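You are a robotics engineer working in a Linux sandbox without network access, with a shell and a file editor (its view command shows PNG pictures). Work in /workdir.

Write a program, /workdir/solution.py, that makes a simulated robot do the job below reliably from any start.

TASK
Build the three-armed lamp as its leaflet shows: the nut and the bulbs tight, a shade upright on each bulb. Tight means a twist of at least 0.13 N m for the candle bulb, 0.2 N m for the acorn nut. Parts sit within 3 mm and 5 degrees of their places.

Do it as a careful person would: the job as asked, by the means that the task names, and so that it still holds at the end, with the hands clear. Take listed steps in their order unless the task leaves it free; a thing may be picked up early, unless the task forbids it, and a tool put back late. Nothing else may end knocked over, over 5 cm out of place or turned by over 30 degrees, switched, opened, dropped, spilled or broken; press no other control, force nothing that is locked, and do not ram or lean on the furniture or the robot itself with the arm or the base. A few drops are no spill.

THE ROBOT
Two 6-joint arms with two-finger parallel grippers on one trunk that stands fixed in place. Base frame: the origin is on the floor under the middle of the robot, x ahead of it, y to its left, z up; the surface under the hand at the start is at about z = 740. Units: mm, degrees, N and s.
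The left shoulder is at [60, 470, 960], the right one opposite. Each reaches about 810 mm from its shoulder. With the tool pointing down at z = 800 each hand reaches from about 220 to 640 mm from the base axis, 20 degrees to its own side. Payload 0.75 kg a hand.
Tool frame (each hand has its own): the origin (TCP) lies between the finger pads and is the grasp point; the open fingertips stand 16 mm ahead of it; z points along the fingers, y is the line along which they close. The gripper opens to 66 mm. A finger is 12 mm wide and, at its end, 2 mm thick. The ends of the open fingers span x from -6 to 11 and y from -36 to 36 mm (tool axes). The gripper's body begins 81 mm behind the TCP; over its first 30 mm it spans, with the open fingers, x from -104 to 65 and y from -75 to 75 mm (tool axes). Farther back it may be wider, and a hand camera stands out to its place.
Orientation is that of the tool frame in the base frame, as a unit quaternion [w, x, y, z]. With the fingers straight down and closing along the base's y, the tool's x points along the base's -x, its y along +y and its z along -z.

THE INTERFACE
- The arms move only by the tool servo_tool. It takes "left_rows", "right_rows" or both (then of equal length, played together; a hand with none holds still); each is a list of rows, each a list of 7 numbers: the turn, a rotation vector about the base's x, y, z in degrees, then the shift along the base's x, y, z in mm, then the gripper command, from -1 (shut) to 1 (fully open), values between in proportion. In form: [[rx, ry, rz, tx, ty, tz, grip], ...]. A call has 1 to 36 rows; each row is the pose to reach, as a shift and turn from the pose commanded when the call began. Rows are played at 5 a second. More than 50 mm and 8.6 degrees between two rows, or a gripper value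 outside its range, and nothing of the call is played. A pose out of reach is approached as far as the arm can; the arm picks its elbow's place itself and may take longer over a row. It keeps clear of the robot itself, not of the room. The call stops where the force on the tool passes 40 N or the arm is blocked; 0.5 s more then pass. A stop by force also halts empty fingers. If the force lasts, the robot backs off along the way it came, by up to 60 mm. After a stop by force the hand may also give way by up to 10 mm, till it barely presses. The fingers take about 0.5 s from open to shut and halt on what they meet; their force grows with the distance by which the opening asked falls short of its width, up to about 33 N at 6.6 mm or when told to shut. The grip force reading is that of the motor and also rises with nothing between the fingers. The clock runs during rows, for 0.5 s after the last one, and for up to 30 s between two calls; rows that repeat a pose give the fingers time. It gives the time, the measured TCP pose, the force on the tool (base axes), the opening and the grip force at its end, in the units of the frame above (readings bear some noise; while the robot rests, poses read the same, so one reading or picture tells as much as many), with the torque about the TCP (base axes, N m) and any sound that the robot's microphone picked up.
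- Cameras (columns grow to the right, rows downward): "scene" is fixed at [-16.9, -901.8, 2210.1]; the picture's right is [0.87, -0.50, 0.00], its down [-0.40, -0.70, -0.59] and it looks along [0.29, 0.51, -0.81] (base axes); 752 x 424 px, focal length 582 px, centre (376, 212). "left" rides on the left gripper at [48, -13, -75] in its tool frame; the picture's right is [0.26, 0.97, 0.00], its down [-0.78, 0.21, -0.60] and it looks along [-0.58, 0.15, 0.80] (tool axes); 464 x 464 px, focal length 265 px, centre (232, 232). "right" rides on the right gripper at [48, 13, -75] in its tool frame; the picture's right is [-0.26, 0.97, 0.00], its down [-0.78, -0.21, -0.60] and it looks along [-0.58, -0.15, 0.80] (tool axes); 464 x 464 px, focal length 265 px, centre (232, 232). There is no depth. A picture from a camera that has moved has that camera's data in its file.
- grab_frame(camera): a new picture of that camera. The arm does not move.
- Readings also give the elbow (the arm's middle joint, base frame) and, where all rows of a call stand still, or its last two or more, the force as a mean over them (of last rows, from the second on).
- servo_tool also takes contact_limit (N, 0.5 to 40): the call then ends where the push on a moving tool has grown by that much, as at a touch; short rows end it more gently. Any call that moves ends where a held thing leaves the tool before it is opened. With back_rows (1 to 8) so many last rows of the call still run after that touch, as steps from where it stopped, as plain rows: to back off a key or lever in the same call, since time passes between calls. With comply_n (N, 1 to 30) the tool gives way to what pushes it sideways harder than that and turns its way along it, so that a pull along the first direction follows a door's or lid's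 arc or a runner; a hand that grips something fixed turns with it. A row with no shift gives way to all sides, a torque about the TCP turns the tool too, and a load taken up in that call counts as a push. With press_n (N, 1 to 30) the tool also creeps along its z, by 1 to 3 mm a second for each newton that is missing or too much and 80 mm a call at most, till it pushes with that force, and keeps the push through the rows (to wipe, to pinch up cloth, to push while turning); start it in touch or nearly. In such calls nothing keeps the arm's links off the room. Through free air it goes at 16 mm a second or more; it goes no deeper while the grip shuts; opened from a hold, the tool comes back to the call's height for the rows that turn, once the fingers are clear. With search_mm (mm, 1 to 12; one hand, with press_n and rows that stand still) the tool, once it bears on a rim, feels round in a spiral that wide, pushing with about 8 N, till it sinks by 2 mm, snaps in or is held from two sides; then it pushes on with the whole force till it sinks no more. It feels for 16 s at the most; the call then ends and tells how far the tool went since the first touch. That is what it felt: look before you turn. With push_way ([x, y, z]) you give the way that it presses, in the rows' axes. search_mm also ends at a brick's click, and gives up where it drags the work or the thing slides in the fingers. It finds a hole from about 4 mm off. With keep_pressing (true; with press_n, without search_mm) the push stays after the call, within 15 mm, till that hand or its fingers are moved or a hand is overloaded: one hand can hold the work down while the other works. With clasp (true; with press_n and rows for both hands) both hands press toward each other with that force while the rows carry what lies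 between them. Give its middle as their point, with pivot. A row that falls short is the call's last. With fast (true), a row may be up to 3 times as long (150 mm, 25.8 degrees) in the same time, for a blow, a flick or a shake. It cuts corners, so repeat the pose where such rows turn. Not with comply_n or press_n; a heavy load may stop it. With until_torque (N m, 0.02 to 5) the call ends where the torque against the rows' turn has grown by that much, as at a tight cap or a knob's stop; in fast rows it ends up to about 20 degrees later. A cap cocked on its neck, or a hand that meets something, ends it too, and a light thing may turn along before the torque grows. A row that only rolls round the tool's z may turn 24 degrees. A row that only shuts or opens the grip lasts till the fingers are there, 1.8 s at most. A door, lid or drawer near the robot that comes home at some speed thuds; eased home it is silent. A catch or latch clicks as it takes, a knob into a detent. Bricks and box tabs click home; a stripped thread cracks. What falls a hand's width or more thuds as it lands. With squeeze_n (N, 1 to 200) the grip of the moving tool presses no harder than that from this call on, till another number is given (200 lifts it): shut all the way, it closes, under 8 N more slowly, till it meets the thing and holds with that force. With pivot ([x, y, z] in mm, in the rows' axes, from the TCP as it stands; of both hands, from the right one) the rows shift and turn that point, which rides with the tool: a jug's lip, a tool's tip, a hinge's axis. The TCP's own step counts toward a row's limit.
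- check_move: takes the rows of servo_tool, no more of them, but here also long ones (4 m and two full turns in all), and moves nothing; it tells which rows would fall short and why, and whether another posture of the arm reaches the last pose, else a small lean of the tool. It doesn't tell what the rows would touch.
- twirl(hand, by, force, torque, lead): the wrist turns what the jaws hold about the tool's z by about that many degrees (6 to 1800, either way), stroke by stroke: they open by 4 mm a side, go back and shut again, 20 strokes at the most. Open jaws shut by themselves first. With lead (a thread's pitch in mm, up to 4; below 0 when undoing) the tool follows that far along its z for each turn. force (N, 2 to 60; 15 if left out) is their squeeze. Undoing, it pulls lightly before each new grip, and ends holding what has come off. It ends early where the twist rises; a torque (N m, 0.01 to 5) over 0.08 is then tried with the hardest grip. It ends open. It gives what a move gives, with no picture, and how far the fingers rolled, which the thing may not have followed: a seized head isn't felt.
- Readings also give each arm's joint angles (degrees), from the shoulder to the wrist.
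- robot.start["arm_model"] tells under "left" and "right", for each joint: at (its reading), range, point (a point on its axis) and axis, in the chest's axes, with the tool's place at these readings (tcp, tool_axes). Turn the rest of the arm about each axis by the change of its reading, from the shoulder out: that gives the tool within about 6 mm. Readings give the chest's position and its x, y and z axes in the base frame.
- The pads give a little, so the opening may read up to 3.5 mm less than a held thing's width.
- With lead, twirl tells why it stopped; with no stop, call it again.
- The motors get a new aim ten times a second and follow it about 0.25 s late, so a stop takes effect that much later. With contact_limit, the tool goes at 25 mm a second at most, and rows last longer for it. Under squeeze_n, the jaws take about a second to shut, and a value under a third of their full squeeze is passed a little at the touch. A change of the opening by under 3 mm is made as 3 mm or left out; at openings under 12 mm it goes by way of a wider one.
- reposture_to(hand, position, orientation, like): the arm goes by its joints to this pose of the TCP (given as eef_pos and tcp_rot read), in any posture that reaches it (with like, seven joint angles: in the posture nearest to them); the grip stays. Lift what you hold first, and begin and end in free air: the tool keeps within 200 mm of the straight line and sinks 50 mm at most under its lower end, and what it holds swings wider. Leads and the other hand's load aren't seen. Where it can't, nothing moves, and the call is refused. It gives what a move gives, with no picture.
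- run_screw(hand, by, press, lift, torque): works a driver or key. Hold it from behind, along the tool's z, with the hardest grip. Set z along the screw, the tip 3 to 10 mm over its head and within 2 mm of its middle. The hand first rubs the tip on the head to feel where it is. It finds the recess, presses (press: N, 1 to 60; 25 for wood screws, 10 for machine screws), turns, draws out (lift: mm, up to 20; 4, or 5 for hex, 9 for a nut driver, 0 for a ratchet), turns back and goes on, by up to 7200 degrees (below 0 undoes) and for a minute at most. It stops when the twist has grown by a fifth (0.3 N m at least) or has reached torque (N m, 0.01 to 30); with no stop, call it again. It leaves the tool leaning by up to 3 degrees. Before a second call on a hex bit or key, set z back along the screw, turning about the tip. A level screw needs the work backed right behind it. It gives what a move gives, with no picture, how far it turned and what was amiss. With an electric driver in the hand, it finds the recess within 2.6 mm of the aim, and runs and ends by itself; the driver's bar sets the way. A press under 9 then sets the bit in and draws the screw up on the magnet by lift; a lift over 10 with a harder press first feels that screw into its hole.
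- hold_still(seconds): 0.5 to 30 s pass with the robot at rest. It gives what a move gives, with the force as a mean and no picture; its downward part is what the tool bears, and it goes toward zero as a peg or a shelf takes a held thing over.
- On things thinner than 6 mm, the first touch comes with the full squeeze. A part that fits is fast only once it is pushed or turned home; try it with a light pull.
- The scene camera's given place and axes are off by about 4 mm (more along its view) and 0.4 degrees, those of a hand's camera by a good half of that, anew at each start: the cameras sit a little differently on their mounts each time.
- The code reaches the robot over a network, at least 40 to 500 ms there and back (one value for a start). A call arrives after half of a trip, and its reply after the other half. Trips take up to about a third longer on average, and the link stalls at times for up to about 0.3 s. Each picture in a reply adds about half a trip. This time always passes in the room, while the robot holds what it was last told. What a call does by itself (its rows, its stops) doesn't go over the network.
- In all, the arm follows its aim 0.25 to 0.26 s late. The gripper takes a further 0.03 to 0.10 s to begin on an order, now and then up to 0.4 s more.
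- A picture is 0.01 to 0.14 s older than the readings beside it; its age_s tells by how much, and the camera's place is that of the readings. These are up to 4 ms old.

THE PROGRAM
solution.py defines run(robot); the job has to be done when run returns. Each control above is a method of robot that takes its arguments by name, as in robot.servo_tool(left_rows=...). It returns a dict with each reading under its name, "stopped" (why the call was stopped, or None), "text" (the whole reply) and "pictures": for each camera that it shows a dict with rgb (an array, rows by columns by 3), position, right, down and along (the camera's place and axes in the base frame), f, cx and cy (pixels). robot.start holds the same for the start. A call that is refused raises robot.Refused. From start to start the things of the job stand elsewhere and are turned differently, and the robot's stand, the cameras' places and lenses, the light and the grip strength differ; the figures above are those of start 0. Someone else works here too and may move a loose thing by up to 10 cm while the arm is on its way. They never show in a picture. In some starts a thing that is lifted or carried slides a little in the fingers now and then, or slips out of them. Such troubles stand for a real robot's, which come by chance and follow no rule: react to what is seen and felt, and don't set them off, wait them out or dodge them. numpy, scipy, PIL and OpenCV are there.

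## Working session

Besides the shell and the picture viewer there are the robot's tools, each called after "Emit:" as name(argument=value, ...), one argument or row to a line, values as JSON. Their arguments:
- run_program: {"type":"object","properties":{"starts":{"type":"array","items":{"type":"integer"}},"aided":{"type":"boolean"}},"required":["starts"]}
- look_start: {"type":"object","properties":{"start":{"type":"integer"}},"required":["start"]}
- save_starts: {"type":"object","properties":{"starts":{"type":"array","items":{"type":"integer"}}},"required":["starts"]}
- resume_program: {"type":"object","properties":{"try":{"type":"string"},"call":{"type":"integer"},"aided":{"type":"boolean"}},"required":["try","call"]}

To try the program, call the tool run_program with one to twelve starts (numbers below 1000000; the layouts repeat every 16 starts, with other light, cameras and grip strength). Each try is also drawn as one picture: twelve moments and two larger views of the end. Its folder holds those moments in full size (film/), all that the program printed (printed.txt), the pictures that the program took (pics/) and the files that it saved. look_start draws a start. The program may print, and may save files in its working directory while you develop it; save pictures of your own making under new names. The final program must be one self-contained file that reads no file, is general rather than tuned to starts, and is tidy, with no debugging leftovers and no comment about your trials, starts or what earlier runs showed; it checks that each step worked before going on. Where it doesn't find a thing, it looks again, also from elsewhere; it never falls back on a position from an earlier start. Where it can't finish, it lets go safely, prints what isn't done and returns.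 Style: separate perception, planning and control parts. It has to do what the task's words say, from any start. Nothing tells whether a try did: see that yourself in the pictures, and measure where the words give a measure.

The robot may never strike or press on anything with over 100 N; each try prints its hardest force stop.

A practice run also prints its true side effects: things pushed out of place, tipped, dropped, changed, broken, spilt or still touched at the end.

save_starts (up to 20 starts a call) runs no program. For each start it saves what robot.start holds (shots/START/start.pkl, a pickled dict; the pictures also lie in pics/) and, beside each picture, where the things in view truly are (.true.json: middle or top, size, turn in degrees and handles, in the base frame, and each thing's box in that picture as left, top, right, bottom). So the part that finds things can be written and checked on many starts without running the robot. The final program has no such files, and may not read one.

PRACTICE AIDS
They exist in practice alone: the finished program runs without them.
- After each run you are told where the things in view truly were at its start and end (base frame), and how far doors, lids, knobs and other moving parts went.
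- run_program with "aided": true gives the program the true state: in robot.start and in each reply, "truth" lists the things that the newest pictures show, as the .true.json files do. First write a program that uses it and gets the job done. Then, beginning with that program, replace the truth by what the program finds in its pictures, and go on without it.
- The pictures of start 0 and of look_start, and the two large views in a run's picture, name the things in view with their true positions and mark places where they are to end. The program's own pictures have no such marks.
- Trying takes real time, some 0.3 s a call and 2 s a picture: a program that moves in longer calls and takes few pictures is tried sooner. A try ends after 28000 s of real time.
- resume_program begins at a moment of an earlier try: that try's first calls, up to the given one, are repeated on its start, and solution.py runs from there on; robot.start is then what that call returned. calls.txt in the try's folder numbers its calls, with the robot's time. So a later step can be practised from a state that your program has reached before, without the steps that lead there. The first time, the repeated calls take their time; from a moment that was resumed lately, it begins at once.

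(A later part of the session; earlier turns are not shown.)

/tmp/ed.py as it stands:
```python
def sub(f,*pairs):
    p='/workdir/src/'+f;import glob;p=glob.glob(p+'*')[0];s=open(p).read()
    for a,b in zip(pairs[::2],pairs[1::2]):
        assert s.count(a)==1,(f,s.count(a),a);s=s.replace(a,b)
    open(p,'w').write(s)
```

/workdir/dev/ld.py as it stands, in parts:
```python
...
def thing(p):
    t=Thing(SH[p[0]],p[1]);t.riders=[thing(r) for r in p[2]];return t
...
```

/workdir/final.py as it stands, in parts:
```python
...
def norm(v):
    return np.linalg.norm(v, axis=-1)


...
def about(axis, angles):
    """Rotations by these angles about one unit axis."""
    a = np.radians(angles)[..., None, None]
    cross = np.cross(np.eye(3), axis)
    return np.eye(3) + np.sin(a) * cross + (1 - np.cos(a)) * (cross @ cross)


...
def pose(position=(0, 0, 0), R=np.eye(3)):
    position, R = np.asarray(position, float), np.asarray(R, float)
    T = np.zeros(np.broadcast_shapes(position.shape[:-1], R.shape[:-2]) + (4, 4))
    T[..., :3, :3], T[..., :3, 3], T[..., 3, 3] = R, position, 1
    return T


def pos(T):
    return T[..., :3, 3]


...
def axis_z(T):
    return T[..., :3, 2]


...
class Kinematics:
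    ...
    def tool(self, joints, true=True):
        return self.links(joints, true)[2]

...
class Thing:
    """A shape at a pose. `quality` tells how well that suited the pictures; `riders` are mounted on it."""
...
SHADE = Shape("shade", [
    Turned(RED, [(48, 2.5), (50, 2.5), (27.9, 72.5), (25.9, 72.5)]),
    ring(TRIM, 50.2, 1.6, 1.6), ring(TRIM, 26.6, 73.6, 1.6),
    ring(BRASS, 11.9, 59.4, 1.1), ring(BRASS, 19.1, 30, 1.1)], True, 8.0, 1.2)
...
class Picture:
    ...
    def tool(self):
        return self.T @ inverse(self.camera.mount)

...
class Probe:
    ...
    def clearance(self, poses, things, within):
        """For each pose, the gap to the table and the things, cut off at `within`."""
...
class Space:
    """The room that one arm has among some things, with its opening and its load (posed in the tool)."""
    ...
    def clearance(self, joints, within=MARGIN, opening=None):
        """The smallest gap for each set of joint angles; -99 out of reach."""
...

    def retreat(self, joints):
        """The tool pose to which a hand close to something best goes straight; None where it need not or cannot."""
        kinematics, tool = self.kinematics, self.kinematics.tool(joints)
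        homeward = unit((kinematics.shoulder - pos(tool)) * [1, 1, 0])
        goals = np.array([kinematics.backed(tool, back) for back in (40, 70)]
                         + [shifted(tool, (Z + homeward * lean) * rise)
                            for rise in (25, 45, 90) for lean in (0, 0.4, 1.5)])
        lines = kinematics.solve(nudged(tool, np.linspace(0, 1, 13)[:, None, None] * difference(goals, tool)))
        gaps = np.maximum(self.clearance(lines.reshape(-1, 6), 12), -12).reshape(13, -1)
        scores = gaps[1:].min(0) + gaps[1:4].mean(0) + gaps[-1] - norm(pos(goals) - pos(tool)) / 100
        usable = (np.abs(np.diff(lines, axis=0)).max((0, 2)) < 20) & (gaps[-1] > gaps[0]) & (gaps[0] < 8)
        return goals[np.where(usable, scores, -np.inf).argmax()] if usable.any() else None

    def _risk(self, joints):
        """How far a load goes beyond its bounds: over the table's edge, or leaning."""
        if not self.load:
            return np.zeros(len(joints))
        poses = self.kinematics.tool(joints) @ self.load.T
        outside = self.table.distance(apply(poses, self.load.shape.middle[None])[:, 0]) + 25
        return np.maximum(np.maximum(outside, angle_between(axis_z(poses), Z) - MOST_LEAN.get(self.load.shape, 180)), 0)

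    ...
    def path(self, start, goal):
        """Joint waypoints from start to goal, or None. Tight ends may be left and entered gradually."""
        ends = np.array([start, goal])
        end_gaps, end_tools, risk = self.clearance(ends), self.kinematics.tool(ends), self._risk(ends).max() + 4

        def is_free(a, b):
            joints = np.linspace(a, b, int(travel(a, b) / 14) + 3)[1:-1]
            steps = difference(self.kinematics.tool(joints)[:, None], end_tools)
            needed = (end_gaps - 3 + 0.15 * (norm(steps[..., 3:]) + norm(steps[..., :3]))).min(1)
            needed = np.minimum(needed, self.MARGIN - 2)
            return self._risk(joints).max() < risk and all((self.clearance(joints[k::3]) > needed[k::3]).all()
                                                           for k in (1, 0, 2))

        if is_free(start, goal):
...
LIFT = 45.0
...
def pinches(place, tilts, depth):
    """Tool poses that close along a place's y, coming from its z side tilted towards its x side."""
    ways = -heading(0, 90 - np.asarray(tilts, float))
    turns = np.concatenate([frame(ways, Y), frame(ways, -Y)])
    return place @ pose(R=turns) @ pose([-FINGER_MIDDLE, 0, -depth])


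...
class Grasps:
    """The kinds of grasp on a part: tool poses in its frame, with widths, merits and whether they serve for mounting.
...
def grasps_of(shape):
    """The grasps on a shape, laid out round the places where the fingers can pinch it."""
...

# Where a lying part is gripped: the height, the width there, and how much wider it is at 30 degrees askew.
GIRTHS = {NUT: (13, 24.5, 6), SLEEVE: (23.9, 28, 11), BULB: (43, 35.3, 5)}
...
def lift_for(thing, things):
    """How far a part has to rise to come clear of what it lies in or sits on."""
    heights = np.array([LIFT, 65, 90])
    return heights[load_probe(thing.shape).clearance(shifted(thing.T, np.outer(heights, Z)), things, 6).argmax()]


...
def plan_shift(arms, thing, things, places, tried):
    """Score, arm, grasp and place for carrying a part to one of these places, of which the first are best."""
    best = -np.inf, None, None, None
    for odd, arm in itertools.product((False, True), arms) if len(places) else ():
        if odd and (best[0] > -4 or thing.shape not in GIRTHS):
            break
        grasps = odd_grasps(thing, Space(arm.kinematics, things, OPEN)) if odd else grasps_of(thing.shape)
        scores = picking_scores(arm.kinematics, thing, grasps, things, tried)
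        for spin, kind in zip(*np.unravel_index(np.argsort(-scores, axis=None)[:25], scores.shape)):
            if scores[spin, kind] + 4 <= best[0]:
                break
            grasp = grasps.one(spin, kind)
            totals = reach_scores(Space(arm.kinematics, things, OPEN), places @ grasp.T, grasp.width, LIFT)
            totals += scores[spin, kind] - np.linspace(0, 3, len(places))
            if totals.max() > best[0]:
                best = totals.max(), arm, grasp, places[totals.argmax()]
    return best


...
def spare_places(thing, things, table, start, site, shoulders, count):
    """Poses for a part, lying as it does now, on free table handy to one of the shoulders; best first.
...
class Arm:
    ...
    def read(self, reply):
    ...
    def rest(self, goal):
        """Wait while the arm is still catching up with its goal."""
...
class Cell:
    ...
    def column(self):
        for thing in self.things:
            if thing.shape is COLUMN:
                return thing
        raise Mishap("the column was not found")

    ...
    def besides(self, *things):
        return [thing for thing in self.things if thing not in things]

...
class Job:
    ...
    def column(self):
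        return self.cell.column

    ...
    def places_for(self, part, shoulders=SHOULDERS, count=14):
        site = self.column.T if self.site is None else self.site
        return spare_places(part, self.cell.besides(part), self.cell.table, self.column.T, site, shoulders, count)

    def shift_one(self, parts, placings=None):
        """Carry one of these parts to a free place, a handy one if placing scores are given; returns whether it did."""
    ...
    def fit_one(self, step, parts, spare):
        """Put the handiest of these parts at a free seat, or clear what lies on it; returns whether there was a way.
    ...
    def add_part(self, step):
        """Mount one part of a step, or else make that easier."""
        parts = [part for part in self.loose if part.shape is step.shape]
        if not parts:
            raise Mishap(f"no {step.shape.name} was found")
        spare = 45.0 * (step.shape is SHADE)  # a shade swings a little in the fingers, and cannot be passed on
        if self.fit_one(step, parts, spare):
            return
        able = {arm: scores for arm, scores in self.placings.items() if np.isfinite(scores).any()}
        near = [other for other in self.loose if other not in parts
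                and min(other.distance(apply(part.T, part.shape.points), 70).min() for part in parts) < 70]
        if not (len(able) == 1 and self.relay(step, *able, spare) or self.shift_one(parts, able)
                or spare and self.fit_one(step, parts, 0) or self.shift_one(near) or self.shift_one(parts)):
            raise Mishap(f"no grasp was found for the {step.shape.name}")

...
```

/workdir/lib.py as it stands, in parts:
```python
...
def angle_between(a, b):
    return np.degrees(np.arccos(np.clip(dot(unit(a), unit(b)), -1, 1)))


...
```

```bash
cd /workdir; cat src/f_finding.py; sed -n 1,62p src/c_parts.py; sed -n 75,200p src/c_parts.py
```

```text
# ======================================================================================
# Perception: finding things anywhere on the table
# ======================================================================================

def sphere_directions(count):
    k = np.arange(count) + 0.5
    return heading(k * 137.5078, np.degrees(np.arcsin(1 - 2 * k / count)))


ANY_AXIS = np.array([np.eye(3)] + [turn_onto(Z, d) for d in sphere_directions(140)])
STANDING = {COLUMN: 120, ARM_RACK: 360, BULB_RACK: 180, SLEEVE_BOARD: 180, LEAFLET: 360}
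CORES = {COLUMN: 8.0, ARM_RACK: 8.0, HOLDER_ON_PAN: 26.0}
CELL = 4.0
GRID_CORNER = np.array([160.0, -720.0, TABLE_Z + 2])
GRID_COUNTS = np.array([180, 370, 58])


def cell_centres(cells):
    return GRID_CORNER + cells * CELL


def cells_of(points):
    return np.moveaxis(np.clip((points - GRID_CORNER) / CELL + 0.5, 0, GRID_COUNTS - 1).astype(np.intp), -1, 0)


def gathered(picture, layers, level):
    """Layers of a picture spread over one level of the grid, counting less from afar."""
    shape = tuple(GRID_COUNTS[:2])
    H, depth = picture.plan_view(cell_centres(Z * level), CELL, shape)
    return flattened(layers, H, shape) * ((depth > 30) * (300 / np.maximum(depth, 250)) ** 2)[..., None]


class Backdrop:
    """The table top's outline and the leaflet that stands on it."""

    def __init__(self, pictures):
        sums = sum(gathered(p, np.dstack([p.classes[CLOTH] / np.float32(255) * ~p.fingers, ~p.fingers]), 0)
                   for p in pictures)
        cloth = sums[..., 0] / (sums[..., 1] + 0.1)
        plain = ndimage.binary_opening(cloth > 0.55, iterations=3)
        labels = ndimage.label(plain)[0]
        cells = np.argwhere(labels == np.bincount(labels[plain]).argmax())
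        outline = cv2.boxPoints(cv2.minAreaRect((GRID_CORNER[:2] + cells * CELL).astype(np.float32)))
        self.table = Hull(CLOTH, [(x, y, z) for x, y in outline for z in (0, 2000)])
        self.leaflet = self._find_leaflet(np.minimum(cloth, 0.4), pictures)

    @staticmethod
    def _find_leaflet(cloth, pictures):
        """The leaflet, as the outline with the table's colour outside it and none inside."""
        def border(margin):
            corners = np.array([[60, 210 + margin, 0], [-margin, 210 + margin, 0]])
            corners = np.vstack([corners, corners[::-1] * [1, -1, 1]])
            return np.vstack([spread(a, b, 12) for a, b in zip(corners, corners[1:])])

        places = np.stack(np.meshgrid(np.arange(540, 860, 6), np.arange(-260, 260, 8), TABLE_Z), -1).reshape(-1, 1, 3)
        poses = pose(places, about(Z, np.arange(-24, 25, 2))).reshape(-1, 4, 4).astype(np.float32)
        inside, outside = (cloth[tuple(cells_of(apply(poses, border(margin)))[:2])].mean(1) for margin in (-7, 7))
        guess = Thing(LEAFLET, poses[(outside - inside).argmax()].astype(float))
        return verify(guess, pictures, [])

    def weights(self, picture):
        """How much each pixel counts: fully before the table, little before the room, not before the leaflet."""
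        uv = np.moveaxis(np.mgrid[1.5:picture.size[1]:4, 1.5:picture.size[0]:4][::-1], 0, -1)
        ground = picture.on_level(uv)
        weights = np.where(self.table.distance(ground) < -4, 1, 0.25) * (picture.rays(uv)[..., 2] < -0.1)
        back = inverse(self.leaflet.T)
        eye, ground = apply(back, pos(picture.T)[None])[0], apply(back, ground)
        weights *= (ground[..., 0] < -4) | (np.abs(ground[..., 1]) > 216)
        facing = heading(180, 30)
        share = dot(eye, facing) / (dot(eye - ground, facing) + 1e-9)
        hit = eye + (ground - eye) * share[..., None]
        weights *= (share < 0) | (share > 1) | (np.abs(hit[..., 1]) > 216) | (hit[..., 2] > 270)
        weights = cv2.resize(weights.astype(np.float32), tuple(picture.size), interpolation=cv2.INTER_NEAREST)
        return weights * ~picture.fingers


class Votes:
    """For each cell over the table, how far the pictures agree on a material that no known thing explains."""

    def __init__(self, pictures, backdrop, known):
        self.table = backdrop.table
        stacks = []
        for picture in pictures:
            fresh = 1 - (picture.cover(known) * picture.classes).max(0) / np.float32(255)
            layers = np.dstack([*picture.classes[:CLOTH] * fresh, picture.classes[CLOTH], 75 + 180 * fresh])
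            layers *= backdrop.weights(picture)[..., None]
            stacks.append([np.ascontiguousarray(four, np.uint8) for four in (layers[..., :4], layers[..., -4:])])
        self.values = np.zeros((CLOTH, *GRID_COUNTS), np.float16)
        for level in range(GRID_COUNTS[2]):
            low, high = (sum(gathered(p, stack[k], level) for p, stack in zip(pictures, stacks)) for k in (0, 1))
            shares = (np.dstack([low, high[..., 1]]) - 1.5 * high[..., 2:3]) / (high[..., 3:] + 100)
            self.values[..., level] = np.maximum(shares, -0.4).transpose(2, 0, 1)
        self.support = np.full(GRID_COUNTS[:2], TABLE_Z, np.float32)
        for thing in known:
            self.erase(thing)

    def erase(self, thing):
        """Take the votes away that a known thing accounts for."""
        corners = apply(thing.T, thing.shape.points)
        low, high = cells_of(corners.min(0) - 12), cells_of(corners.max(0) + 12) + 1
        cells = np.moveaxis(np.mgrid[low[0]:high[0], low[1]:high[1], low[2]:high[2]], 0, -1)
        gaps = thing.distance(cell_centres(cells), 20)
        region = self.values[:, low[0]:high[0], low[1]:high[1], low[2]:high[2]]
        for material in (BRASS, DARK, WHITE, WOOD):  # a shade may be round any thing
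            region[material][gaps < -1] = -0.4
        if thing.shape is not LEAFLET:
            tops = np.where(gaps < 3, cell_centres(cells)[..., 2], TABLE_Z).max(2)
            np.maximum.at(self.support, (cells[..., 0, 0], cells[..., 0, 1]), tops)
        for material in set(thing.shape.materials) - {TRIM}:
            region[material][gaps < 4] = np.minimum(region[material][gaps < 4], 0)

    def scorer(self, shape, count):
        """A function that rates poses of the shape: its material inside its skin, and none just outside."""
        rays = shape.points[:, None] + shape.normals[:, None] * np.arange(4, 60, 3)[:, None]
        exposed = np.nonzero((shape.distance(rays).min(1) > 1) & (shape.materials != TRIM))[0]
        picked = exposed[np.linspace(0, len(exposed) - 1, min(count, len(exposed))).astype(int)]
        points, normals, materials = shape.points[picked], shape.normals[picked], shape.materials[picked]
        skin = np.vstack([points - normals * 1.5, points + normals * (5 + shape.radius / 15)]).astype(np.float32)

        def rate(poses):
            placed = apply(poses.astype(np.float32), skin)
            cells = cells_of(placed)
            inside, outside = np.split(self.values[(np.tile(materials, 2), *cells)].astype(np.float32), 2, -1)
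            afloat = (placed[..., 2] - self.support[cells[0], cells[1]]).min(-1) * (shape is not HOLDER_ON_PAN)
            heights, beyond = np.split(placed[..., 2] - TABLE_Z, 2, -1)
            inside = np.where(heights < -2, -0.4, inside)
            return inside.mean(-1) - 0.5 * (np.maximum(outside, 0) * (beyond > 0)).mean(-1) - 0.4 * ramp(afloat, 3, 20)
        return lambda poses: np.concatenate([rate(poses[k:k + 8000]) for k in range(0, len(poses), 8000)])

    def _borne(self, cells, height):
        """Which cells lie over the table, no higher than that over what could bear a thing."""
        centres = cell_centres(cells)
        return (self.table.distance(centres) < 12) & (centres[:, 2] - self.support[cells[:, 0], cells[:, 1]] < height)

    def leftovers(self, count):
        """Places where the pictures show something that no known thing explains."""
        values = ndimage.uniform_filter(np.maximum(self.values[:WOOD].max(0), 0).astype(np.float32), 3)
        cells = np.argwhere(values > 0.2)
        cells = cells[self._borne(cells, 40)]
        places, found = cell_centres(cells[np.argsort(-values[tuple(cells.T)])]), []
        while len(places) and len(found) < count:
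            found.append(places[0])
            places = places[norm(places - places[0]) > 80]
        return found

    def guesses(self, shape, count):
        """The best few poses for a shape, well apart, with their scores."""
        standing, core = shape in STANDING, Z * CORES.get(shape, shape.middle[2])
        values = self.values[DARK if shape is HOLDER_ON_PAN else np.bincount(shape.materials).argmax()]
        stride = 2 if shape.radius < 50 else 3
        cells = np.argwhere(values[::stride, ::stride, ::1 if standing else 2] > 0.15) * [stride, stride, 2 - standing]
        cells = cells[self._borne(cells, 100 if shape is HOLDER_ON_PAN else shape.radius)
                      & ((cells[:, 2] == core[2] // CELL) | (not standing))]
        seeds = cell_centres(cells[np.argsort(-values[tuple(cells.T)])[:3000]])
        if not len(seeds):
            return []
        if standing:
            seeds[:, 2] = TABLE_Z + core[2]
        turns = about(Z, np.arange(0, STANDING[shape], 7.5)) if standing else ANY_AXIS
        poses = pose(seeds[:, None] - turns @ core, turns).reshape(-1, 4, 4)
        poses = poses[np.argsort(-self.scorer(shape, 60 if standing else 30)(poses))[:15000]]
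        rate, found = self.scorer(shape, 200), []
        poses = poses[np.argsort(-rate(poses))]
        while len(poses) and len(found) < count:
            found.append(climb(poses[0], shape, rate, standing))
            near = norm(apply(poses, core[None])[:, 0] - apply(poses[0], core[None])) < max(16, 0.45 * shape.radius)
            alike = angle_between(poses[:, :3, 0 if standing else 2], poses[0, :3, 0 if standing else 2]) < 55
            poses = poses[~(near & alike)]
        return found


def climb(T, shape, rate, standing):
    """Improve a pose by ever smaller random steps; returns it with its score."""
    random = np.random.default_rng(0)
    free = np.array([0, 0, 1, 1, 1, 0]) * 0.6 if standing else np.ones(6)
    centred = T @ pose(shape.middle)
    for size in (1.0, 0.7, 0.5, 0.3):
        steps = random.normal(size=(120, 6)) * [9, 9, 9, 4, 4, 4] * free * size
        steps[0] = 0
        scores = rate(nudged(centred, steps) @ pose(-shape.middle))
        centred = nudged(centred, steps[np.argsort(-scores)[:6]].mean(0))
    T = centred @ pose(-shape.middle)
    return T, float(rate(T[None])[0])


def best_views(thing, pictures, count=6):
    """The pictures that show a thing largest, from different sides."""
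    points = apply(thing.T, thing.shape.points[:40])
    sights = np.reshape([thing.middle - pos(picture.T) for picture in pictures], (-1, 3))
    nearness = (150 / np.maximum(norm(sights), 100)) ** 1.5
    worth = np.array([picture.sees(points)[1].mean() for picture in pictures]) * nearness
    chosen = []
    while len(chosen) < count and worth.max(initial=0) > 0.03:
        chosen.append(worth.argmax())
        worth = worth * ramp(angle_between(sights, sights[chosen[-1]]), -15, 45)
        worth[chosen] = 0
    return [pictures[k] for k in chosen]


def colour_match(thing, pictures, others=()):
    """The share of a thing's visible surface that has its material's colour in the pictures."""
    total = count = 0.0
    samples = [(apply(part.T, part.shape.points[:150]), part.shape.normals[:150] @ rot(part.T).T,
                part.shape.materials[:150])
               for part in thing.family]
    points, normals, materials = (np.concatenate(column) for column in zip(*samples))
    for picture in pictures:
        pixels, seen = picture.sees(points)
        seen &= dot(unit(pos(picture.T) - points), normals) > 0.35
        seen[seen] = ~hidden(points[seen], pos(picture.T), [*thing.family, *others])
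        total += picture.classes[materials[seen], pixels[seen, 1], pixels[seen, 0]].sum() / 255
        count += seen.sum()
    return total / max(count, 8)


def rated(thing, fit, pictures, others):
    """A copy of the thing at a fitted pose, with its quality from edges and colours."""
    thing = thing.at(fit.T)
    thing.quality = fit.share * np.sqrt(colour_match(thing, pictures, others)) * ramp(fit.counts.sum(), 10, 50)
    return thing


def verify(guess, pictures, others):
    """Fit a guess to the pictures that show it best; returns the thing as they have it."""
    shape, views, starts = guess.shape, best_views(guess, pictures), [guess.T]
    if shape is NUT:
        axes = np.vstack([heading(np.arange(0, 360, 45)), Z])
        starts += list(pose(guess.middle, frame(axes, np.cross(axes, [0.1, 0.2, 1]))) @ pose(-shape.middle))
    if shape in (BULB, COVER):
        starts.append(guess.T @ shape.flip)
    if guess.riders:
        starts += list(guess.T @ pose(R=about(Z, [-16, -8, 8, 16])))
    fit = best_fit(guess, starts, views, others, (0.3, 0.3, 8, 8, 8, 0.6) if shape in STANDING else (12, 6))
    if shape is COLUMN and not guess.riders:
        fit = fit_sockets(Thing(shape, levelled(fit.T)), views, others)
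    thing = rated(guess, fit, views, others)
    if shape is SHADE:
        thing.T = fit_spokes(thing, views)
    if shape is SLEEVE and axis_z(thing.T)[2] < 0:
        thing.T = thing.T @ SLEEVE.flip
    return thing


def overlap(a, b):
    """The share of a's surface that lies in or on b."""
    return float((b.distance(apply(a.T, a.shape.points), 5) < 1).mean())


def is_sure(thing):
    return thing.quality > (0.45 if thing.shape is SHADE or thing.shape in STANDING else 0.6)


def find(shape, count, votes, pictures, known, hints=()):
    """Up to `count` things of a shape, other than the known ones. `hints` are things that may well be there."""
    if shape is ARM:
        rate, guesses = votes.scorer(ARM, 250), []
        for T, score in votes.guesses(HOLDER_ON_PAN, 6 + 5 * count):
            poses = T @ pose(R=about(Z, np.arange(0, 360, 8))) @ inverse(HOLDER)
            guesses.append(climb(poses[rate(poses).argmax()], ARM, rate, False))
    else:
        guesses = votes.guesses(shape, 4 + 5 * count)
    guesses += [(hint.T, 0.1) for hint in hints if hint.shape is shape]
    found = []
    for T, score in sorted(guesses, key=lambda pair: -pair[1]):
        sure = [thing for thing in found if is_sure(thing)]
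        if score > 0.05 and len(sure) < count and all(overlap(Thing(shape, T), thing) < 0.2 for thing in sure):
            thing = verify(Thing(shape, T), pictures, known + sure)
            if all(overlap(thing, other) < 0.3 for other in known + sure):
                found.append(thing)
    things = []
    for thing in sorted(found, key=lambda thing: -thing.quality):
        if thing.quality > 0.33 and len(things) < count and all(overlap(thing, other) < 0.3 for other in things):
            things.append(thing)
            votes.erase(thing)
    return things


STOCK = [{COLUMN: 1, SHADE: 3, ARM_RACK: 1, BULB_RACK: 1, SLEEVE_BOARD: 1},
         {ARM: 3}, {COVER: 1, BULB: 3}, {SLEEVE: 3, NUT: 1}]


def lacking(group, things):
    """How many of each shape in a group of the stock are not among the things."""
    counts = {shape: count - sum(thing.shape is shape for thing in things) for shape, count in group.items()}
    return {shape: count for shape, count in counts.items() if count > 0}


def take_stock(pictures, backdrop, known, hints):
    """The known things and those of the rest that the pictures show, found from large to small."""
    known = list(known)
    for group in STOCK:
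        if lacking(group, known):
            votes = Votes(pictures, backdrop, known)
            for shape, count in lacking(group, known).items():
                known += find(shape, count, votes, pictures, known, hints)
    return known


# ======================================================================================
# The lamp's parts, the fixtures on the table, and the robot's own shape
# ======================================================================================

SOCKETS = pose(R=about(Z, [0, 120, 240])) @ pose([20, 0, 94.7])
HOLDER = pose([90, 0, 8.1])

COLUMN = Shape("column", [
    Turned(BRASS, [(0, 0), (69.5, 0), (69.5, 6.7), (45.8, 12), (24.9, 17.5), (19, 22), (11.15, 34.2), (16.1, 46.5),
                   (15.6, 50.4), (11, 58.9), (30.9, 67.8), (30.9, 70.75), (10.95, 70.75), (10.95, 94.7), (3.9, 94.7),
                   (3.9, 132), (0, 132)]),
    *(Turned(BRASS, [(0, -24), (9.04, -24), (9.04, 0), (6.26, 0), (5.3, -2), (5.3, -22), (0, -22)], socket, (0, 0))
      for socket in SOCKETS)])

ARM = Shape("arm", [
    Turned(BRASS, [(0, -20.4), (4.3, -20.4), (5.05, -19.5), (5.05, 0), (0, 0)], square=(0, 0)),
    block(BRASS, [-6.55, -6.56, 0], [15.5, 6.56, 13.7]),
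    Tube(BRASS, [(15.5, 6.9), (28.2, 6.9), (35.4, 2.2), (43.2, -18.8), (51.8, -26.5), (81.2, -26.7), (90.2, -16.5),
                 (90, 1.7)], 4.23),
    Turned(BRASS, [(0, -6.4), (5, -6.4), (23, -2.5), (23, 0), (0, 0)], HOLDER),
    Turned(DARK, [(0, 0), (10.34, 0), (10.34, 48), (7.2, 48), (7.2, 30), (0, 30)], HOLDER)], gap=5.0)

COVER = Shape("cover", [
    Turned(BRASS, [(4.46, 0), (25.8, 0), (25.8, 9.1), (17.5, 12.5), (6.2, 15.9), (4.46, 15.9), (4.46, 0)])], True, 5.0)

NUT = Shape("nut", [
    Turned(BRASS, [(0, 14), (4.33, 14), (4.33, 0), (10.6, 0), (12.3, 4), (12.2, 17.9), (8.4, 27), (1.75, 35.85),
                   (0, 35.85)])], True, 4.0)

SLEEVE = Shape("sleeve", [Turned(WHITE, [(10.73, 0), (14, 0), (14, 47.8), (10.73, 47.8), (10.73, 0)])], True, 5.0, 2.2)

BULB = Shape("bulb", [
    Turned(WHITE, [(0, 0), (3.6, 0), (6.7, 3), (6.7, 16.7), (10.9, 22), (15.6, 31), (17.67, 42), (16.66, 53),
                   (12.7, 68), (6.5, 82), (2.8, 87.7), (0, 89)])], True, 5.0)

SHADE = Shape("shade", [
    Turned(RED, [(48, 2.5), (50, 2.5), (27.9, 72.5), (25.9, 72.5)]),
    ring(TRIM, 50.2, 1.6, 1.6), ring(TRIM, 26.6, 73.6, 1.6),
    ring(BRASS, 11.9, 59.4, 1.1), ring(BRASS, 19.1, 30, 1.1)], True, 8.0, 1.2)
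SPOKE = np.array([[13, 0, 60.5], [25.5, 0, 72.5]])

HOLDER_ON_PAN = Shape("holder", [Turned(piece.material, piece.profile) for piece in ARM.pieces[3:]], True, 5.0)

ARM_RACK = Shape("arm rack", [
    block(WOOD, [-72, -99.6, 0], [71.5, 99.6, 15]), block(WOOD, [-61.8, -99.6, 15], [-34.2, 99.6, 29.4]),
    *(Turned(WOOD, [(0, 29.4), (14.1, 29.4), (14.1, 53.6), (5.5, 53.6), (5.5, 32), (0, 32)], pose([-48, y, 0]), (0, 0))
      for y in (-66, 0, 66))], gap=12.0)

BULB_RACK = Shape("bulb rack", [block(WOOD, [-94.7, -30, 0], [94.7, 30, 21.5])], gap=10.0)

SLEEVE_BOARD = Shape("sleeve board", [
    block(WOOD, [-84.5, -25, 0], [84.5, 25, 11]),
    *(Turned(WOOD, [(0, 11), (8.1, 11), (8.1, 25.6), (0, 25.6)], pose([x, 0, 0])) for x in (-58, 0, 58))], gap=10.0)

LEAFLET = Shape("leaflet", [
    block(WHITE, [0, -209.5, 0], [3, 209.5, 297], pose([0, 0, 3.6], about(Y, 30))),
    block(WHITE, [0, -209.5, 0], [220, 209.5, 3])], gap=25.0)

FINGER_CORNERS = np.array([(x, y, z) for z, xs, ys in [(16, (-2.5, 8.5), (0, 2.5)), (-47, (-22, 29), (0, 17)),
                                                      (-68, (-20, 25), (0, 22))] for x in xs for y in ys], float)

def fingers(tool, opening):
    return [Thing(shape, tool @ pose(Y * side * opening / 2)) for shape, side in zip(FINGERS, (1, -1))]
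```

```bash
cd /workdir; for d in runs/023_start101 runs/023_start108 runs/023_start96 runs/023_start98 runs/025_start132 runs/026_start139 runs/026_start141 runs/026_start142 runs/028_start164 runs/028_start167; do echo "== $d"; grep -E "fetch|MISHAP.*held thing" $d/log.txt | awk '/fetch/{n++; last=$0} /MISHAP/{print n, substr(last,1,170); print "     ", substr($0,1,90)}'; done; ls runs | sed 's/_.*//' | uniq -c | tr '\n' ' '
```

```text
== runs/023_start101
11  554 fetch bulb [354.02 -75.82 919.95] right scores [ 2.21 -2.88  5.33] width 35.3 lean 0.11 tilt 0.0 [3.58 4.  ]
       574 MISHAP the right arm was stopped on its way: stopped in row 24 (right hand): the held
== runs/023_start108
17  995 fetch bulb [220.91 -93.41 919.17] right scores [3.87] width 35.3 lean 0.62 tilt 0.0 [3.9 4. ]
      1003 MISHAP the right arm was stopped: stopped in row 8 (right hand): the held thing left 
== runs/023_start96
7  206 fetch arm [544.55 516.49 755.2 ] left scores [-3.85] width 20.7 lean 6.48 tilt 105.0 [-0.16 -0.16]
       213 MISHAP the left arm was stopped: stopped in row 8 (left hand): the held thing left th
10  276 fetch cover [ 539.57 -420.26  749.94] right scores [5.18] width 51.6 lean 0.04 tilt 0.0 [2.72 2.73]
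       286 MISHAP the right arm was stopped on its way: stopped in row 7 (right hand): the held 
17  643 fetch bulb [283.3  335.69 757.12] left scores [3.24 3.03] width 35.3 lean 20.8 tilt 75.0 [4. 4.]
       652 MISHAP the left arm was stopped: stopped in row 6 (left hand): the held thing left th
== runs/023_start98
12  757 fetch bulb [369.46 124.27 756.9 ] left scores [1.06] width 35.3 lean 26.07 tilt 75.0 [3.89 4.  ]
       833 MISHAP the left arm was stopped: stopped in row 5 (left hand): the held thing left th
== runs/025_start132
9  281 fetch cover [481.64 539.18 748.99] left scores [4.9] width 51.6 lean 0.29 tilt 0.0 [2.62 2.62]
       288 MISHAP the left arm was stopped: stopped in row 7 (left hand): the held thing left th
== runs/026_start139
12  656 fetch bulb [355.47 134.63 757.56] left scores [-0.64 -0.37] width 35.3 lean 30.24 tilt 75.0 [3.58 4.  ]
       667 MISHAP the left arm was stopped: stopped in row 6 (left hand): the held thing left th
== runs/026_start141
20 1035 fetch bulb [519.88 420.66 757.71] left scores [3.03] width 35.3 lean 44.98 tilt 60.0 [4. 4.]
      1072 MISHAP the left arm was stopped on its way: stopped in row 12 (left hand): the held t
== runs/026_start142
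2   49 fetch bulb [407.43  56.19 757.01] left scores [2.92 6.  ] width 35.3 lean 5.99 shift to [569.47 550.43 767.67]
        58 MISHAP the left arm was stopped: stopped in row 8 (left hand): the held thing left th
== runs/028_start164
9  265 fetch arm [382.64 428.87 755.39] left scores [-3.76 -3.79] width 20.7 lean 6.29 tilt 105.0 [-0.16 -0.16]
       274 MISHAP the left arm was stopped: stopped in row 7 (left hand): the held thing left th
== runs/028_start167
9  357 fetch nut [ 493.23 -122.85  753.01] right scores [0.88] width 24.5 lean 14.45 tilt 75.0 [4.   3.68]
       365 MISHAP the right arm was stopped: stopped in row 8 (right hand): the held thing left 
      1 002       1 003       1 004       2 005      12 006       1 007       2 008       1 009       1 010       1 011       1 012       1 013       1 014       1 015       1 016       1 017       1 018       1 019       1 020       1 021       6 022       5 023       6 024       6 025       6 026       6 028       2 030       1 031       6 032       1 033       6 034       6 035       6 036       1 037 
```

```bash
cd /workdir; cat dry.sh; ls dev
```

```text
#!/bin/bash
export OMP_NUM_THREADS=1 OPENBLAS_NUM_THREADS=1; cd /workdir
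python dev/dry.py 0 1 2 3 4 5 6 7 > /tmp/a 2>&1 & python dev/dry.py 8 9 10 11 12 13 14 15 >/tmp/b 2>&1; wait; cat /tmp/a /tmp/b
an3.py
arm.pkl
c.py
cal4.py
cal6.py
ck.py
cl.py
cs.py
cs2.npy
cs2.py
cs3.py
det.py
drop.py
dropr.py
dry.py
dv.py
e3.py
e4.py
ends.py
fitk2.py
fitk3.py
fix1.py
fix2.py
grip1.py
grip2.py
h.py
layouts.pkl
ld.py
lg.py
loads_025_start129.pkl
loads_025_start130.pkl
loads_025_start131.pkl
loads_025_start132.pkl
loads_025_start134.pkl
loads_025_start136.pkl
loads_026_start137.pkl
loads_026_start139.pkl
loads_026_start141.pkl
loads_026_start142.pkl
loads_026_start143.pkl
loads_026_start147.pkl
miss.py
mklay.py
models0.py
nutdrift.py
nutfit.py
ov.py
p1.py
pic.py
pick.py
rep266.py
rep266b.py
rep266c.py
replay.py
res.sh
seq.py
site.py
survey_opt.py
t1.py
t2.py
t3.py
t4.py
tl.py
topple.py
tw.py
why.py
x_drop.py
x_last.py
x_nut.py
```

```bash
cd /workdir; cat /tmp/ed.py; cat > /tmp/p1.py <<'E'
exec(open('/tmp/ed.py').read())
sub('h_',
'''    def retreat(self, joints):
''','''    def _parted(self, ends):
        """This room in parts: one for each thing that the arm reaches into at these joints, and one for the rest.

        Judged part by part, leaving one thing gives no leave to pass through another.
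        """
        def among(things):
            return Space(self.kinematics, things, self.opening, self.load)

        things, bare = self.things[:-1], np.minimum(among([]).clearance(ends), 0)
        if (self.clearance(ends) >= bare).all():
            return [self]
        entered = [thing for thing in things if (among([thing]).clearance(ends) < bare).any()]
        return [among([thing for thing in things if thing not in entered]), *(among([thing]) for thing in entered)]

    def retreat(self, joints):
''',
'''        gaps = np.maximum(self.clearance(lines.reshape(-1, 6), 12), -12).reshape(13, -1)
        scores = gaps[1:].min(0) + gaps[1:4].mean(0) + gaps[-1] - norm(pos(goals) - pos(tool)) / 100
''','''        parts = [np.maximum(room.clearance(lines.reshape(-1, 6), 12), -12).reshape(13, -1)
                 for room in self._parted(joints[None])]
        scores = sum(2 * gaps[1:].min(0) + gaps[1:4].mean(0) + gaps[-1] for gaps in parts)
        scores, gaps = scores - norm(pos(goals) - pos(tool)) / 100, np.min(parts, 0)
''',
'''        end_gaps, end_tools, risk = self.clearance(ends), self.kinematics.tool(ends), self._risk(ends).max() + 4
''','''        end_tools, risk = self.kinematics.tool(ends), self._risk(ends).max() + 4
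        rooms = [(room, room.clearance(ends)) for room in self._parted(ends)]
''',
'''            needed = (end_gaps - 3 + 0.15 * (norm(steps[..., 3:]) + norm(steps[..., :3]))).min(1)
            needed = np.minimum(needed, self.MARGIN - 2)
            return self._risk(joints).max() < risk and all((self.clearance(joints[k::3]) > needed[k::3]).all()
                                                           for k in (1, 0, 2))
''','''            growth = 0.15 * (norm(steps[..., 3:]) + norm(steps[..., :3])) - 3
            return self._risk(joints).max() < risk and all(
                (room.clearance(joints[k::3]) > np.minimum((end_gaps + growth[k::3]).min(1), self.MARGIN - 2)).all()
                for k in (1, 0, 2) for room, end_gaps in rooms)
''')
sub('i_',
'''# Where a lying part is gripped:''','''def is_toppled(thing):
    return thing.shape is SHADE and axis_z(thing.T)[2] < 0.5


@functools.cache
def righting_grasps():
    """Grasps across a shade's narrow end, with which a toppled one is stood up again."""
    return Grasps(SHADE, (pinches(pose(Z * 72), range(45, 91, 9), 11), 60.5, 0.0, False),
                  spins=pose(R=about(Z, np.arange(0, 360, 7.5))), give=9)


# Where a lying part is gripped:''',
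'''    heights = np.array([LIFT, 65, 90])
''','''    heights = np.array([90] if is_toppled(thing) else [LIFT, 65, 90])
''',
'''    best = -np.inf, None, None, None
    for odd, arm in''','''    best, usual = (-np.inf, None, None, None), righting_grasps() if is_toppled(thing) else grasps_of(thing.shape)
    for odd, arm in''',
'''OPEN)) if odd else grasps_of(thing.shape)''','''OPEN)) if odd else usual''')
sub('t_',
'''        site = self.column.T if self.site is None else self.site
        return spare_places(part, self.cell.besides(part), self''','''        site = self.column.T if self.site is None else self.site
        posed = Thing(SHADE, pose(pos(part.T))) if is_toppled(part) else part
        return spare_places(posed, self.cell.besides(part), self''',
'''        if self.fit_one(step, parts, spare):
''','''        if self.shift_one(list(filter(is_toppled, parts))) or self.fit_one(step, parts, spare):
''')
E
python /tmp/p1.py; ./build.sh dev/h.py; cp final.py solution.py; timeout 500 python dev/rep266c.py | tail -5; cat dev/topple.py | head -40; cat dev/dry.py; cat dev/x_drop.py
```

```text
def sub(f,*pairs):
    p='/workdir/src/'+f;import glob;p=glob.glob(p+'*')[0];s=open(p).read()
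    for a,b in zip(pairs[::2],pairs[1::2]):
        assert s.count(a)==1,(f,s.count(a),a);s=s.replace(a,b)
    open(p,'w').write(s)
 clearance [4.1] to shade [4.1] forearm [25.2]
start gap [-32.9] [4.1]
[array([62.5, 15.8, 74.2, -1.5, 76.7, 63.5]), array([ 20. , -25. , 125. ,   0. ,  70. ,  48.6])]
real gaps [ 4.1  7.6 10.3 13.2 15.9 17.  16.5 18.1 17.6 20.3 22.  22.  22.  22.  22.  22.  22.  22.  22.  22.  22.  22.  22.  22.  22. ]
real gaps [22. 22. 22. 22. 22. 22. 22. 22. 22. 22. 22. 22. 22. 22. 22. 22. 22. 22. 22. 22. 22. 22. 22. 22. 22.]
"""plans for a shade that lies on its side or stands on its head"""
import sys;args=sys.argv[1:];sys.argv=sys.argv[:1]
src=open('/workdir/dev/dry.py').read();exec(src[:src.index("if __name__")])
import io,contextlib,copy
def fallen(xy,rng,head):
    R=about(Z,rng.uniform(0,360))@about(Y,180 if head else 108.1)@about(Z,rng.uniform(0,360))
    t=Thing(SHADE,pose([*xy,0],R)@pose(-SHADE.middle));t.T[2,3]+=TABLE_Z+0.3-apply(t.T,SHADE.points)[:,2].min();return t
for n in map(int,args):
    rng=np.random.default_rng(n)
    for k in range(int(os.environ.get('K',5))):
        job=make(n);c=job.cell;c.wary=False;job.upset=False;col=c.column;fixed=c.besides(col,*job.loose);site=choose_site(col,fixed,job.loose,c.table)
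        shades=[t for t in c.things if t.shape is SHADE];col.move_to(site);c.things=fixed+[col];job.site=site
        for step in STEPS:
            for j,(anchor,seat) in enumerate(step.free_seats(col)):
                if step.shape is SHADE and j!=k%3 and k%2==0 or step.shape is not SHADE:
                    p=Thing(step.shape,anchor.T@seat@pose(-Z*(step.thread.length if step.thread else 0)));anchor.riders.append(p);c.things.append(p);job.tight.append(p)
        while True:
            a=rng.uniform(0,1);xy=(pos(site)*a+shades[rng.integers(3)].middle*(1-a))[:2]+rng.normal(size=2)*60;t=fallen(xy,rng,k%5==4)
            if c.table.distance(t.middle[None])[0]<-40 and min(o.distance(apply(t.T,SHADE.points),5).min() for o in c.things)>0:break
        c.things.append(t);T0=t.T.copy();t0=time.time();ok=False
        for _ in range(5):
            try:
                job.add_part(STEPS[-1])
                if t in col.family:ok=True;break
            except Mishap as m:
                OUT.append(f'[{m}]')
                try:job.free_hands()
                except Mishap as m:OUT.append(f'[[{m}]]');break
                if 'no grasp' in OUT[-1]:break
        print(n,k,'OK ' if ok else 'BAD','head' if k%5==4 else 'side',xy.round(),f'd {norm(xy-pos(site)[:2]):.0f} az {azimuth(axis_z(T0)):.0f} {time.time()-t0:.0f}s',' '.join(OUT),flush=True)
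"""dry run of the planning: python dev/dry.py layouts..."""
import os,sys,pickle,time,traceback,types
os.chdir('/tmp')
exec(open('/workdir/lib.py').read())
np.set_printoptions(precision=1,suppress=True,linewidth=220)
SH={s.name:s for s in (LEAFLET,COLUMN,SHADE,ARM_RACK,BULB_RACK,SLEEVE_BOARD,ARM,COVER,BULB,SLEEVE,NUT,HOLDER_ON_PAN)}
LAY=pickle.load(open('/workdir/dev/layouts.pkl','rb'));START=pickle.load(open('/workdir/shots/0/start.pkl','rb'))
V=int(os.environ.get('V',0));OUT=[];JOB=[None];STAT={}
def log(*a):
    s=' '.join(str(round(float(x),1) if isinstance(x,(float,np.floating)) else x) for x in a)
    if V:print(s,flush=True)
def note(*a,pictures=(),things=(),trace=False):
    k=str(a[0]).strip()
    if k in('fetch','hand over','haul','MISHAP','tighten') or V>1:log(*a)
    if k=='fetch':OUT.append(a[1][:2]+a[3][0].upper()+('~' if round(a[7],1)!=a[7] or a[7] in(36.85,48.8) else '')+(f'({a[5].max():.0f})' if a[5].max()<-3 else ''))
    if k=='hand over':OUT[-1]+='>'
    if k=='haul':OUT.append('H'+a[1][0].upper()+str(a[6][:2].round().astype(int)))
    if k=='MISHAP':OUT.append(f'[{a[1]}]')
    if trace:log('      at',' < '.join(f'{f.name}' for f in traceback.extract_tb(sys.exc_info()[2])[::-1]))
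def mark(job):pass
def _follow(s,w,pace=1.0):
    STAT['travel']+=sum(travel(a,b) for a,b in zip([s.joints,*w],w));s.joints=np.array(w[-1]);return True
def _slide(s,goal,pace=0.4,**o):
    start=s.tool;dense=s.kinematics.solve(nudged(start,np.linspace(0,1,20)[:,None]*difference(goal,start)))
    if not np.abs(np.diff(dense,axis=0)).max()<20:raise Mishap(f"the {s.hand} arm cannot go straight there")
    if s.kinematics.room(dense).min()<-0.5:OUT.append(f'[room {s.kinematics.room(dense).min():.1f} in {sys._getframe(2).f_code.co_name}]')
    c=JOB[0].cell;g=Space(s.kinematics,c.things+c.other(s).body,s.opening).clearance(dense).min()
    if g<0.3:OUT.append(f'[gap {g:.1f} in {sys._getframe(2).f_code.co_name}]');log(OUT[-1])
    s.joints=dense[-1]
def _settle(s,goal,*a,**k):
    q=s.kinematics.solve(goal)
    if np.isnan(q).any():raise Mishap('cannot reach')
    s.joints=q;return 0.5
def _open(s,o):s.opening=float(o)
W=[0]
def _shut(s,f):s.opening=W[0]
def _press(s,f,rows=5,**o):
    if TARGET[0] is not None:s.joints=s.kinematics.solve(TARGET[0]@inverse(s.load.T))
def _haul(s,tools,f):s.joints=s.kinematics.solve(tools[-1])
def _roll(s,by,step=22,**o):s.joints=s.joints+np.eye(6)[5]*by*s.kinematics.signs[5]
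Arm.follow,Arm.slide,Arm.settle,Arm.open_to,Arm.shut,Arm.press,Arm.haul,Arm.roll=_follow,_slide,_settle,_open,_shut,_press,_haul,_roll
Arm.pin=lambda s:None;Arm.bear_down=lambda s,d:None;Arm.twist=0.0
def _snap(c,arm):STAT['pics']+=1;return types.SimpleNamespace(tool=arm.tool,T=arm.camera.place(arm.joints),camera=arm.camera)
Cell.snap=_snap;Cell.refit=lambda *a,**k:True
_view=Cell.view
def view(c,*a,**k):
    r=_view(c,*a,**k)
    if not r:OUT.append(f'[no view in {sys._getframe(1).f_code.co_name}]')
    return r
Cell.view=view
def measure_load(cell,arm):return [cell.snap(arm),cell.snap(cell.other(arm))]
_go_round=go_round
def go_round(arm,tool,width):W[0]=float(width);return _go_round(arm,tool,width)
TARGET=[None];_lower=lower
def lower(cell,arm,step,anchor,seat,target):
    TARGET[0]=target
    try:return _lower(cell,arm,step,anchor,seat,target)
    finally:TARGET[0]=None
def verify(t,*a):return Thing(t.shape,t.T)
def stroke(arm,thread,idle):return 0.35
def lies_reversed(*a):return False
def look_again(cell):cell.wary=False;cell.spots=[]
_put=put_down
def put_down(cell,arm,goal):
    t=arm.source;_put(cell,arm,goal);t.move_to(goal);OUT[-1]+='v'
if 'review' in dir(Job):Job.review=lambda s:True
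def make(n):
    job=Job(types.SimpleNamespace(start=START));c=job.cell;things,tb=LAY[n]
    c.things=[Thing(SH[k],T) for k,T in things];c.backdrop=types.SimpleNamespace(table=Hull(CLOTH,tb))
    for a in c.arms:a.joints=SURVEY[-1].copy()
    JOB[0]=job;OUT.clear();STAT.update(travel=0,pics=0);return job
if __name__=='__main__':
  import io,contextlib
  for n in map(int,sys.argv[1:]):
    job=make(n);t=time.time()
    try:
        with contextlib.redirect_stdout(sys.stdout if V else io.StringIO()):job.work()
    except Exception:traceback.print_exc()
    print(n,f'{time.time()-t:.0f}s',int(STAT['travel']/1000),'m',STAT['pics'],'pics',' '.join(OUT),'UNDONE' if job.undone() else '',job.undone() or '',flush=True)


# ---------------- experiment: let shades fall, then look
def _work(job):
    c=job.cell;job.take_bearings();job.upset=False;arm=c.arms[1]
    for shade,(height,tilt) in zip(sorted(of(c,SHADE),key=lambda t:t.middle[0]),DROPS):
        places=job.places_for(shade,SHOULDERS[1:])
        _,a,grasp,place=plan_shift([arm],shade,c.besides(shade),places,[])
        pick_up(c,arm,shade,grasp)
        goals=[pose(pos(place)+Z*height,about(heading(az),tilt)@rot(place)) for az in range(0,360,30)]
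        q=arm.kinematics.solve(np.array(goals)@inverse(arm.load.T));ok=c.space(arm).clearance(q)+np.minimum(arm.kinematics.room(q),15)
        c.go(arm,q[ok.argmax()]);note('drop at',pos(place),height,tilt)
        arm.open_to(OPEN);arm.load=None;arm.robot.hold_still(seconds=2)
        shade.move_to(place);c.things.append(shade);c.spots=[shade.middle];c.wary=True
        job.free_hands();job.take_bearings()
        note('shades',[(t.middle.round().tolist(),round(float(angle_between(axis_z(t.T),Z))),round(float(azimuth(axis_z(t.T))))) for t in of(c,SHADE)])
        mark(job)
Job.work=_work
DROPS=[(200,4),(200,15),(90,60)]
```

```bash
cd /workdir; grep -l "drop at" runs/*/log.txt; for f in $(grep -l "drop at" runs/*/log.txt); do echo == $f; grep -E "drop at|shades|MISHAP|Error|END" $f | cut -c1-200; done; for b in /tmp/src_bak*; do echo $b $(grep -c -i "toppled\|righting\|stood up" $b/i_grasps.py); done; cat dev/dropr.py | head -30
```

```text
runs/030_start12/log.txt
== runs/030_start12/log.txt
  43 drop at [ 440.02 -420.01  739.92] 200 4
  54 shades [([568.0, -180.0, 778.0], 2, -103), ([617.0, -357.0, 779.0], 0, -121), ([442.0, -416.0, 778.0], 0, 69)]
  63 drop at [ 560.25 -518.96  741.23] 200 15
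  73 shades [([618.0, -357.0, 778.0], 0, -83), ([442.0, -416.0, 778.0], 1, -51), ([558.0, -507.0, 778.0], 0, -167)]
  82 drop at [ 599.98 -339.77  740.22] 90 60
 100 shades [([442.0, -416.0, 778.0], 1, -51), ([558.0, -508.0, 778.0], 0, 103), ([573.0, -380.0, 778.0], 0, -80)]
 102 END clock 294.4 cpu 49
/tmp/src_bak1 0
/tmp/src_bak10 0
/tmp/src_bak11 0
/tmp/src_bak2 0
/tmp/src_bak3 0
/tmp/src_bak4 0
/tmp/src_bak5 0
/tmp/src_bak6 0
/tmp/src_bak7 0
/tmp/src_bak8 0
/tmp/src_bak9 0
import pickle,numpy as np
R=pickle.load(open('/tmp/drop0.pkl','rb'))+pickle.load(open('/tmp/drop1.pkl','rb'))
for nm in ('cover','nut','sleeve','bulb'):
    A=np.array([r[2:] for r in R if r[1]==nm])
    print(nm,[f'{lo}-{hi}: none {np.isinf(A[m,2]).mean():.2f} odd-only {((A[m,2]<-50)&np.isfinite(A[m,2])).mean():.2f} n{m.sum()}' for lo,hi in((60,110),(110,140),(140,190)) for m in [(A[:,0]>=lo)&(A[:,0]<hi)]])
    print('  none at',A[np.isinf(A[:,2])][:,3:].astype(int).tolist())
```

```bash
cd /workdir; export OMP_NUM_THREADS=1; python -c "
exec(open('lib.py').read())
g=righting_grasps();print(len(g.poses),angle_between(axis_z(g.poses),-Z).round())
"; (timeout 550 python dev/topple.py 0 10 3 > /tmp/a 2>&1 &  timeout 550 python dev/topple.py 7 13 4 > /tmp/b 2>&1; wait; cat /tmp/a /tmp/b) | cut -c1-200
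```

```text
12 [45. 54. 63. 72. 81. 90. 45. 54. 63. 72. 81. 90.]
0 0 OK  side [486. -27.] d 141 az -67 2s shRv shR [room -1.1 in line_up]
0 1 OK  side [ 462. -107.] d 162 az -23 3s shRv shR
0 2 BAD side [ 605. -184.] d 320 az 63 16s [no grasp was found for the shade]
0 3 BAD side [501. -64.] d 168 az 10 16s [no grasp was found for the shade]
0 4 BAD head [493. -24.] d 147 az -1 17s shL [no grasp was found for the shade]
10 0 BAD side [498. 126.] d 143 az -16 5s [no grasp was found for the shade]
10 1 OK  side [ 533. -129.] d 358 az 102 8s shRv shRv shL
10 2 BAD side [476. -14.] d 230 az 90 6s [no grasp was found for the shade]
10 3 BAD side [462.   3.] d 209 az 90 6s [no grasp was found for the shade]
10 4 BAD head [493.  70.] d 172 az 122 5s [no grasp was found for the shade]
3 0 OK  side [ 491. -378.] d 419 az 34 4s shRv shL shR
3 1 OK  side [ 511. -122.] d 207 az 1 2s shR(-6)v shR
3 2 OK  side [ 532. -419.] d 472 az -122 2s shRv shR
3 3 OK  side [ 611. -443.] d 527 az -100 3s shRv shR
3 4 BAD head [472. -31.] d 123 az 142 16s [no grasp was found for the shade]
7 0 OK  side [ 684. -399.] d 578 az 168 5s shRv shL shR
7 1 OK  side [ 481. -248.] d 349 az -161 3s shRv shR
7 2 BAD side [ 622. -333.] d 489 az 1 16s shL [no grasp was found for the shade]
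7 3 OK  side [ 561. -295.] d 426 az -176 3s shRv shR
7 4 BAD head [ 562. -280.] d 413 az 140 14s [no grasp was found for the shade]
13 0 BAD side [462. -91.] d 111 az 28 7s [no grasp was found for the shade]
13 1 OK  side [ 471. -247.] d 240 az -5 2s shRv shR
13 2 BAD side [461. -78.] d 103 az 147 18s shR [no grasp was found for the shade]
13 3 OK  side [ 541. -368.] d 378 az 89 2s shRv shR
13 4 BAD head [489.  56.] d 147 az 11 15s [no grasp was found for the shade]
4 0 BAD side [ 343. -119.] d 151 az -164 7s [no grasp was found for the shade]
4 1 OK  side [ 503. -230.] d 318 az 133 3s shRv shR
4 2 OK  side [ 459. -124.] d 208 az -180 2s shRv shR
4 3 BAD side [494. -86.] d 210 az 69 16s [no grasp was found for the shade]
4 4 BAD head [ 459. -213.] d 280 az -42 9s [no grasp was found for the shade]
```

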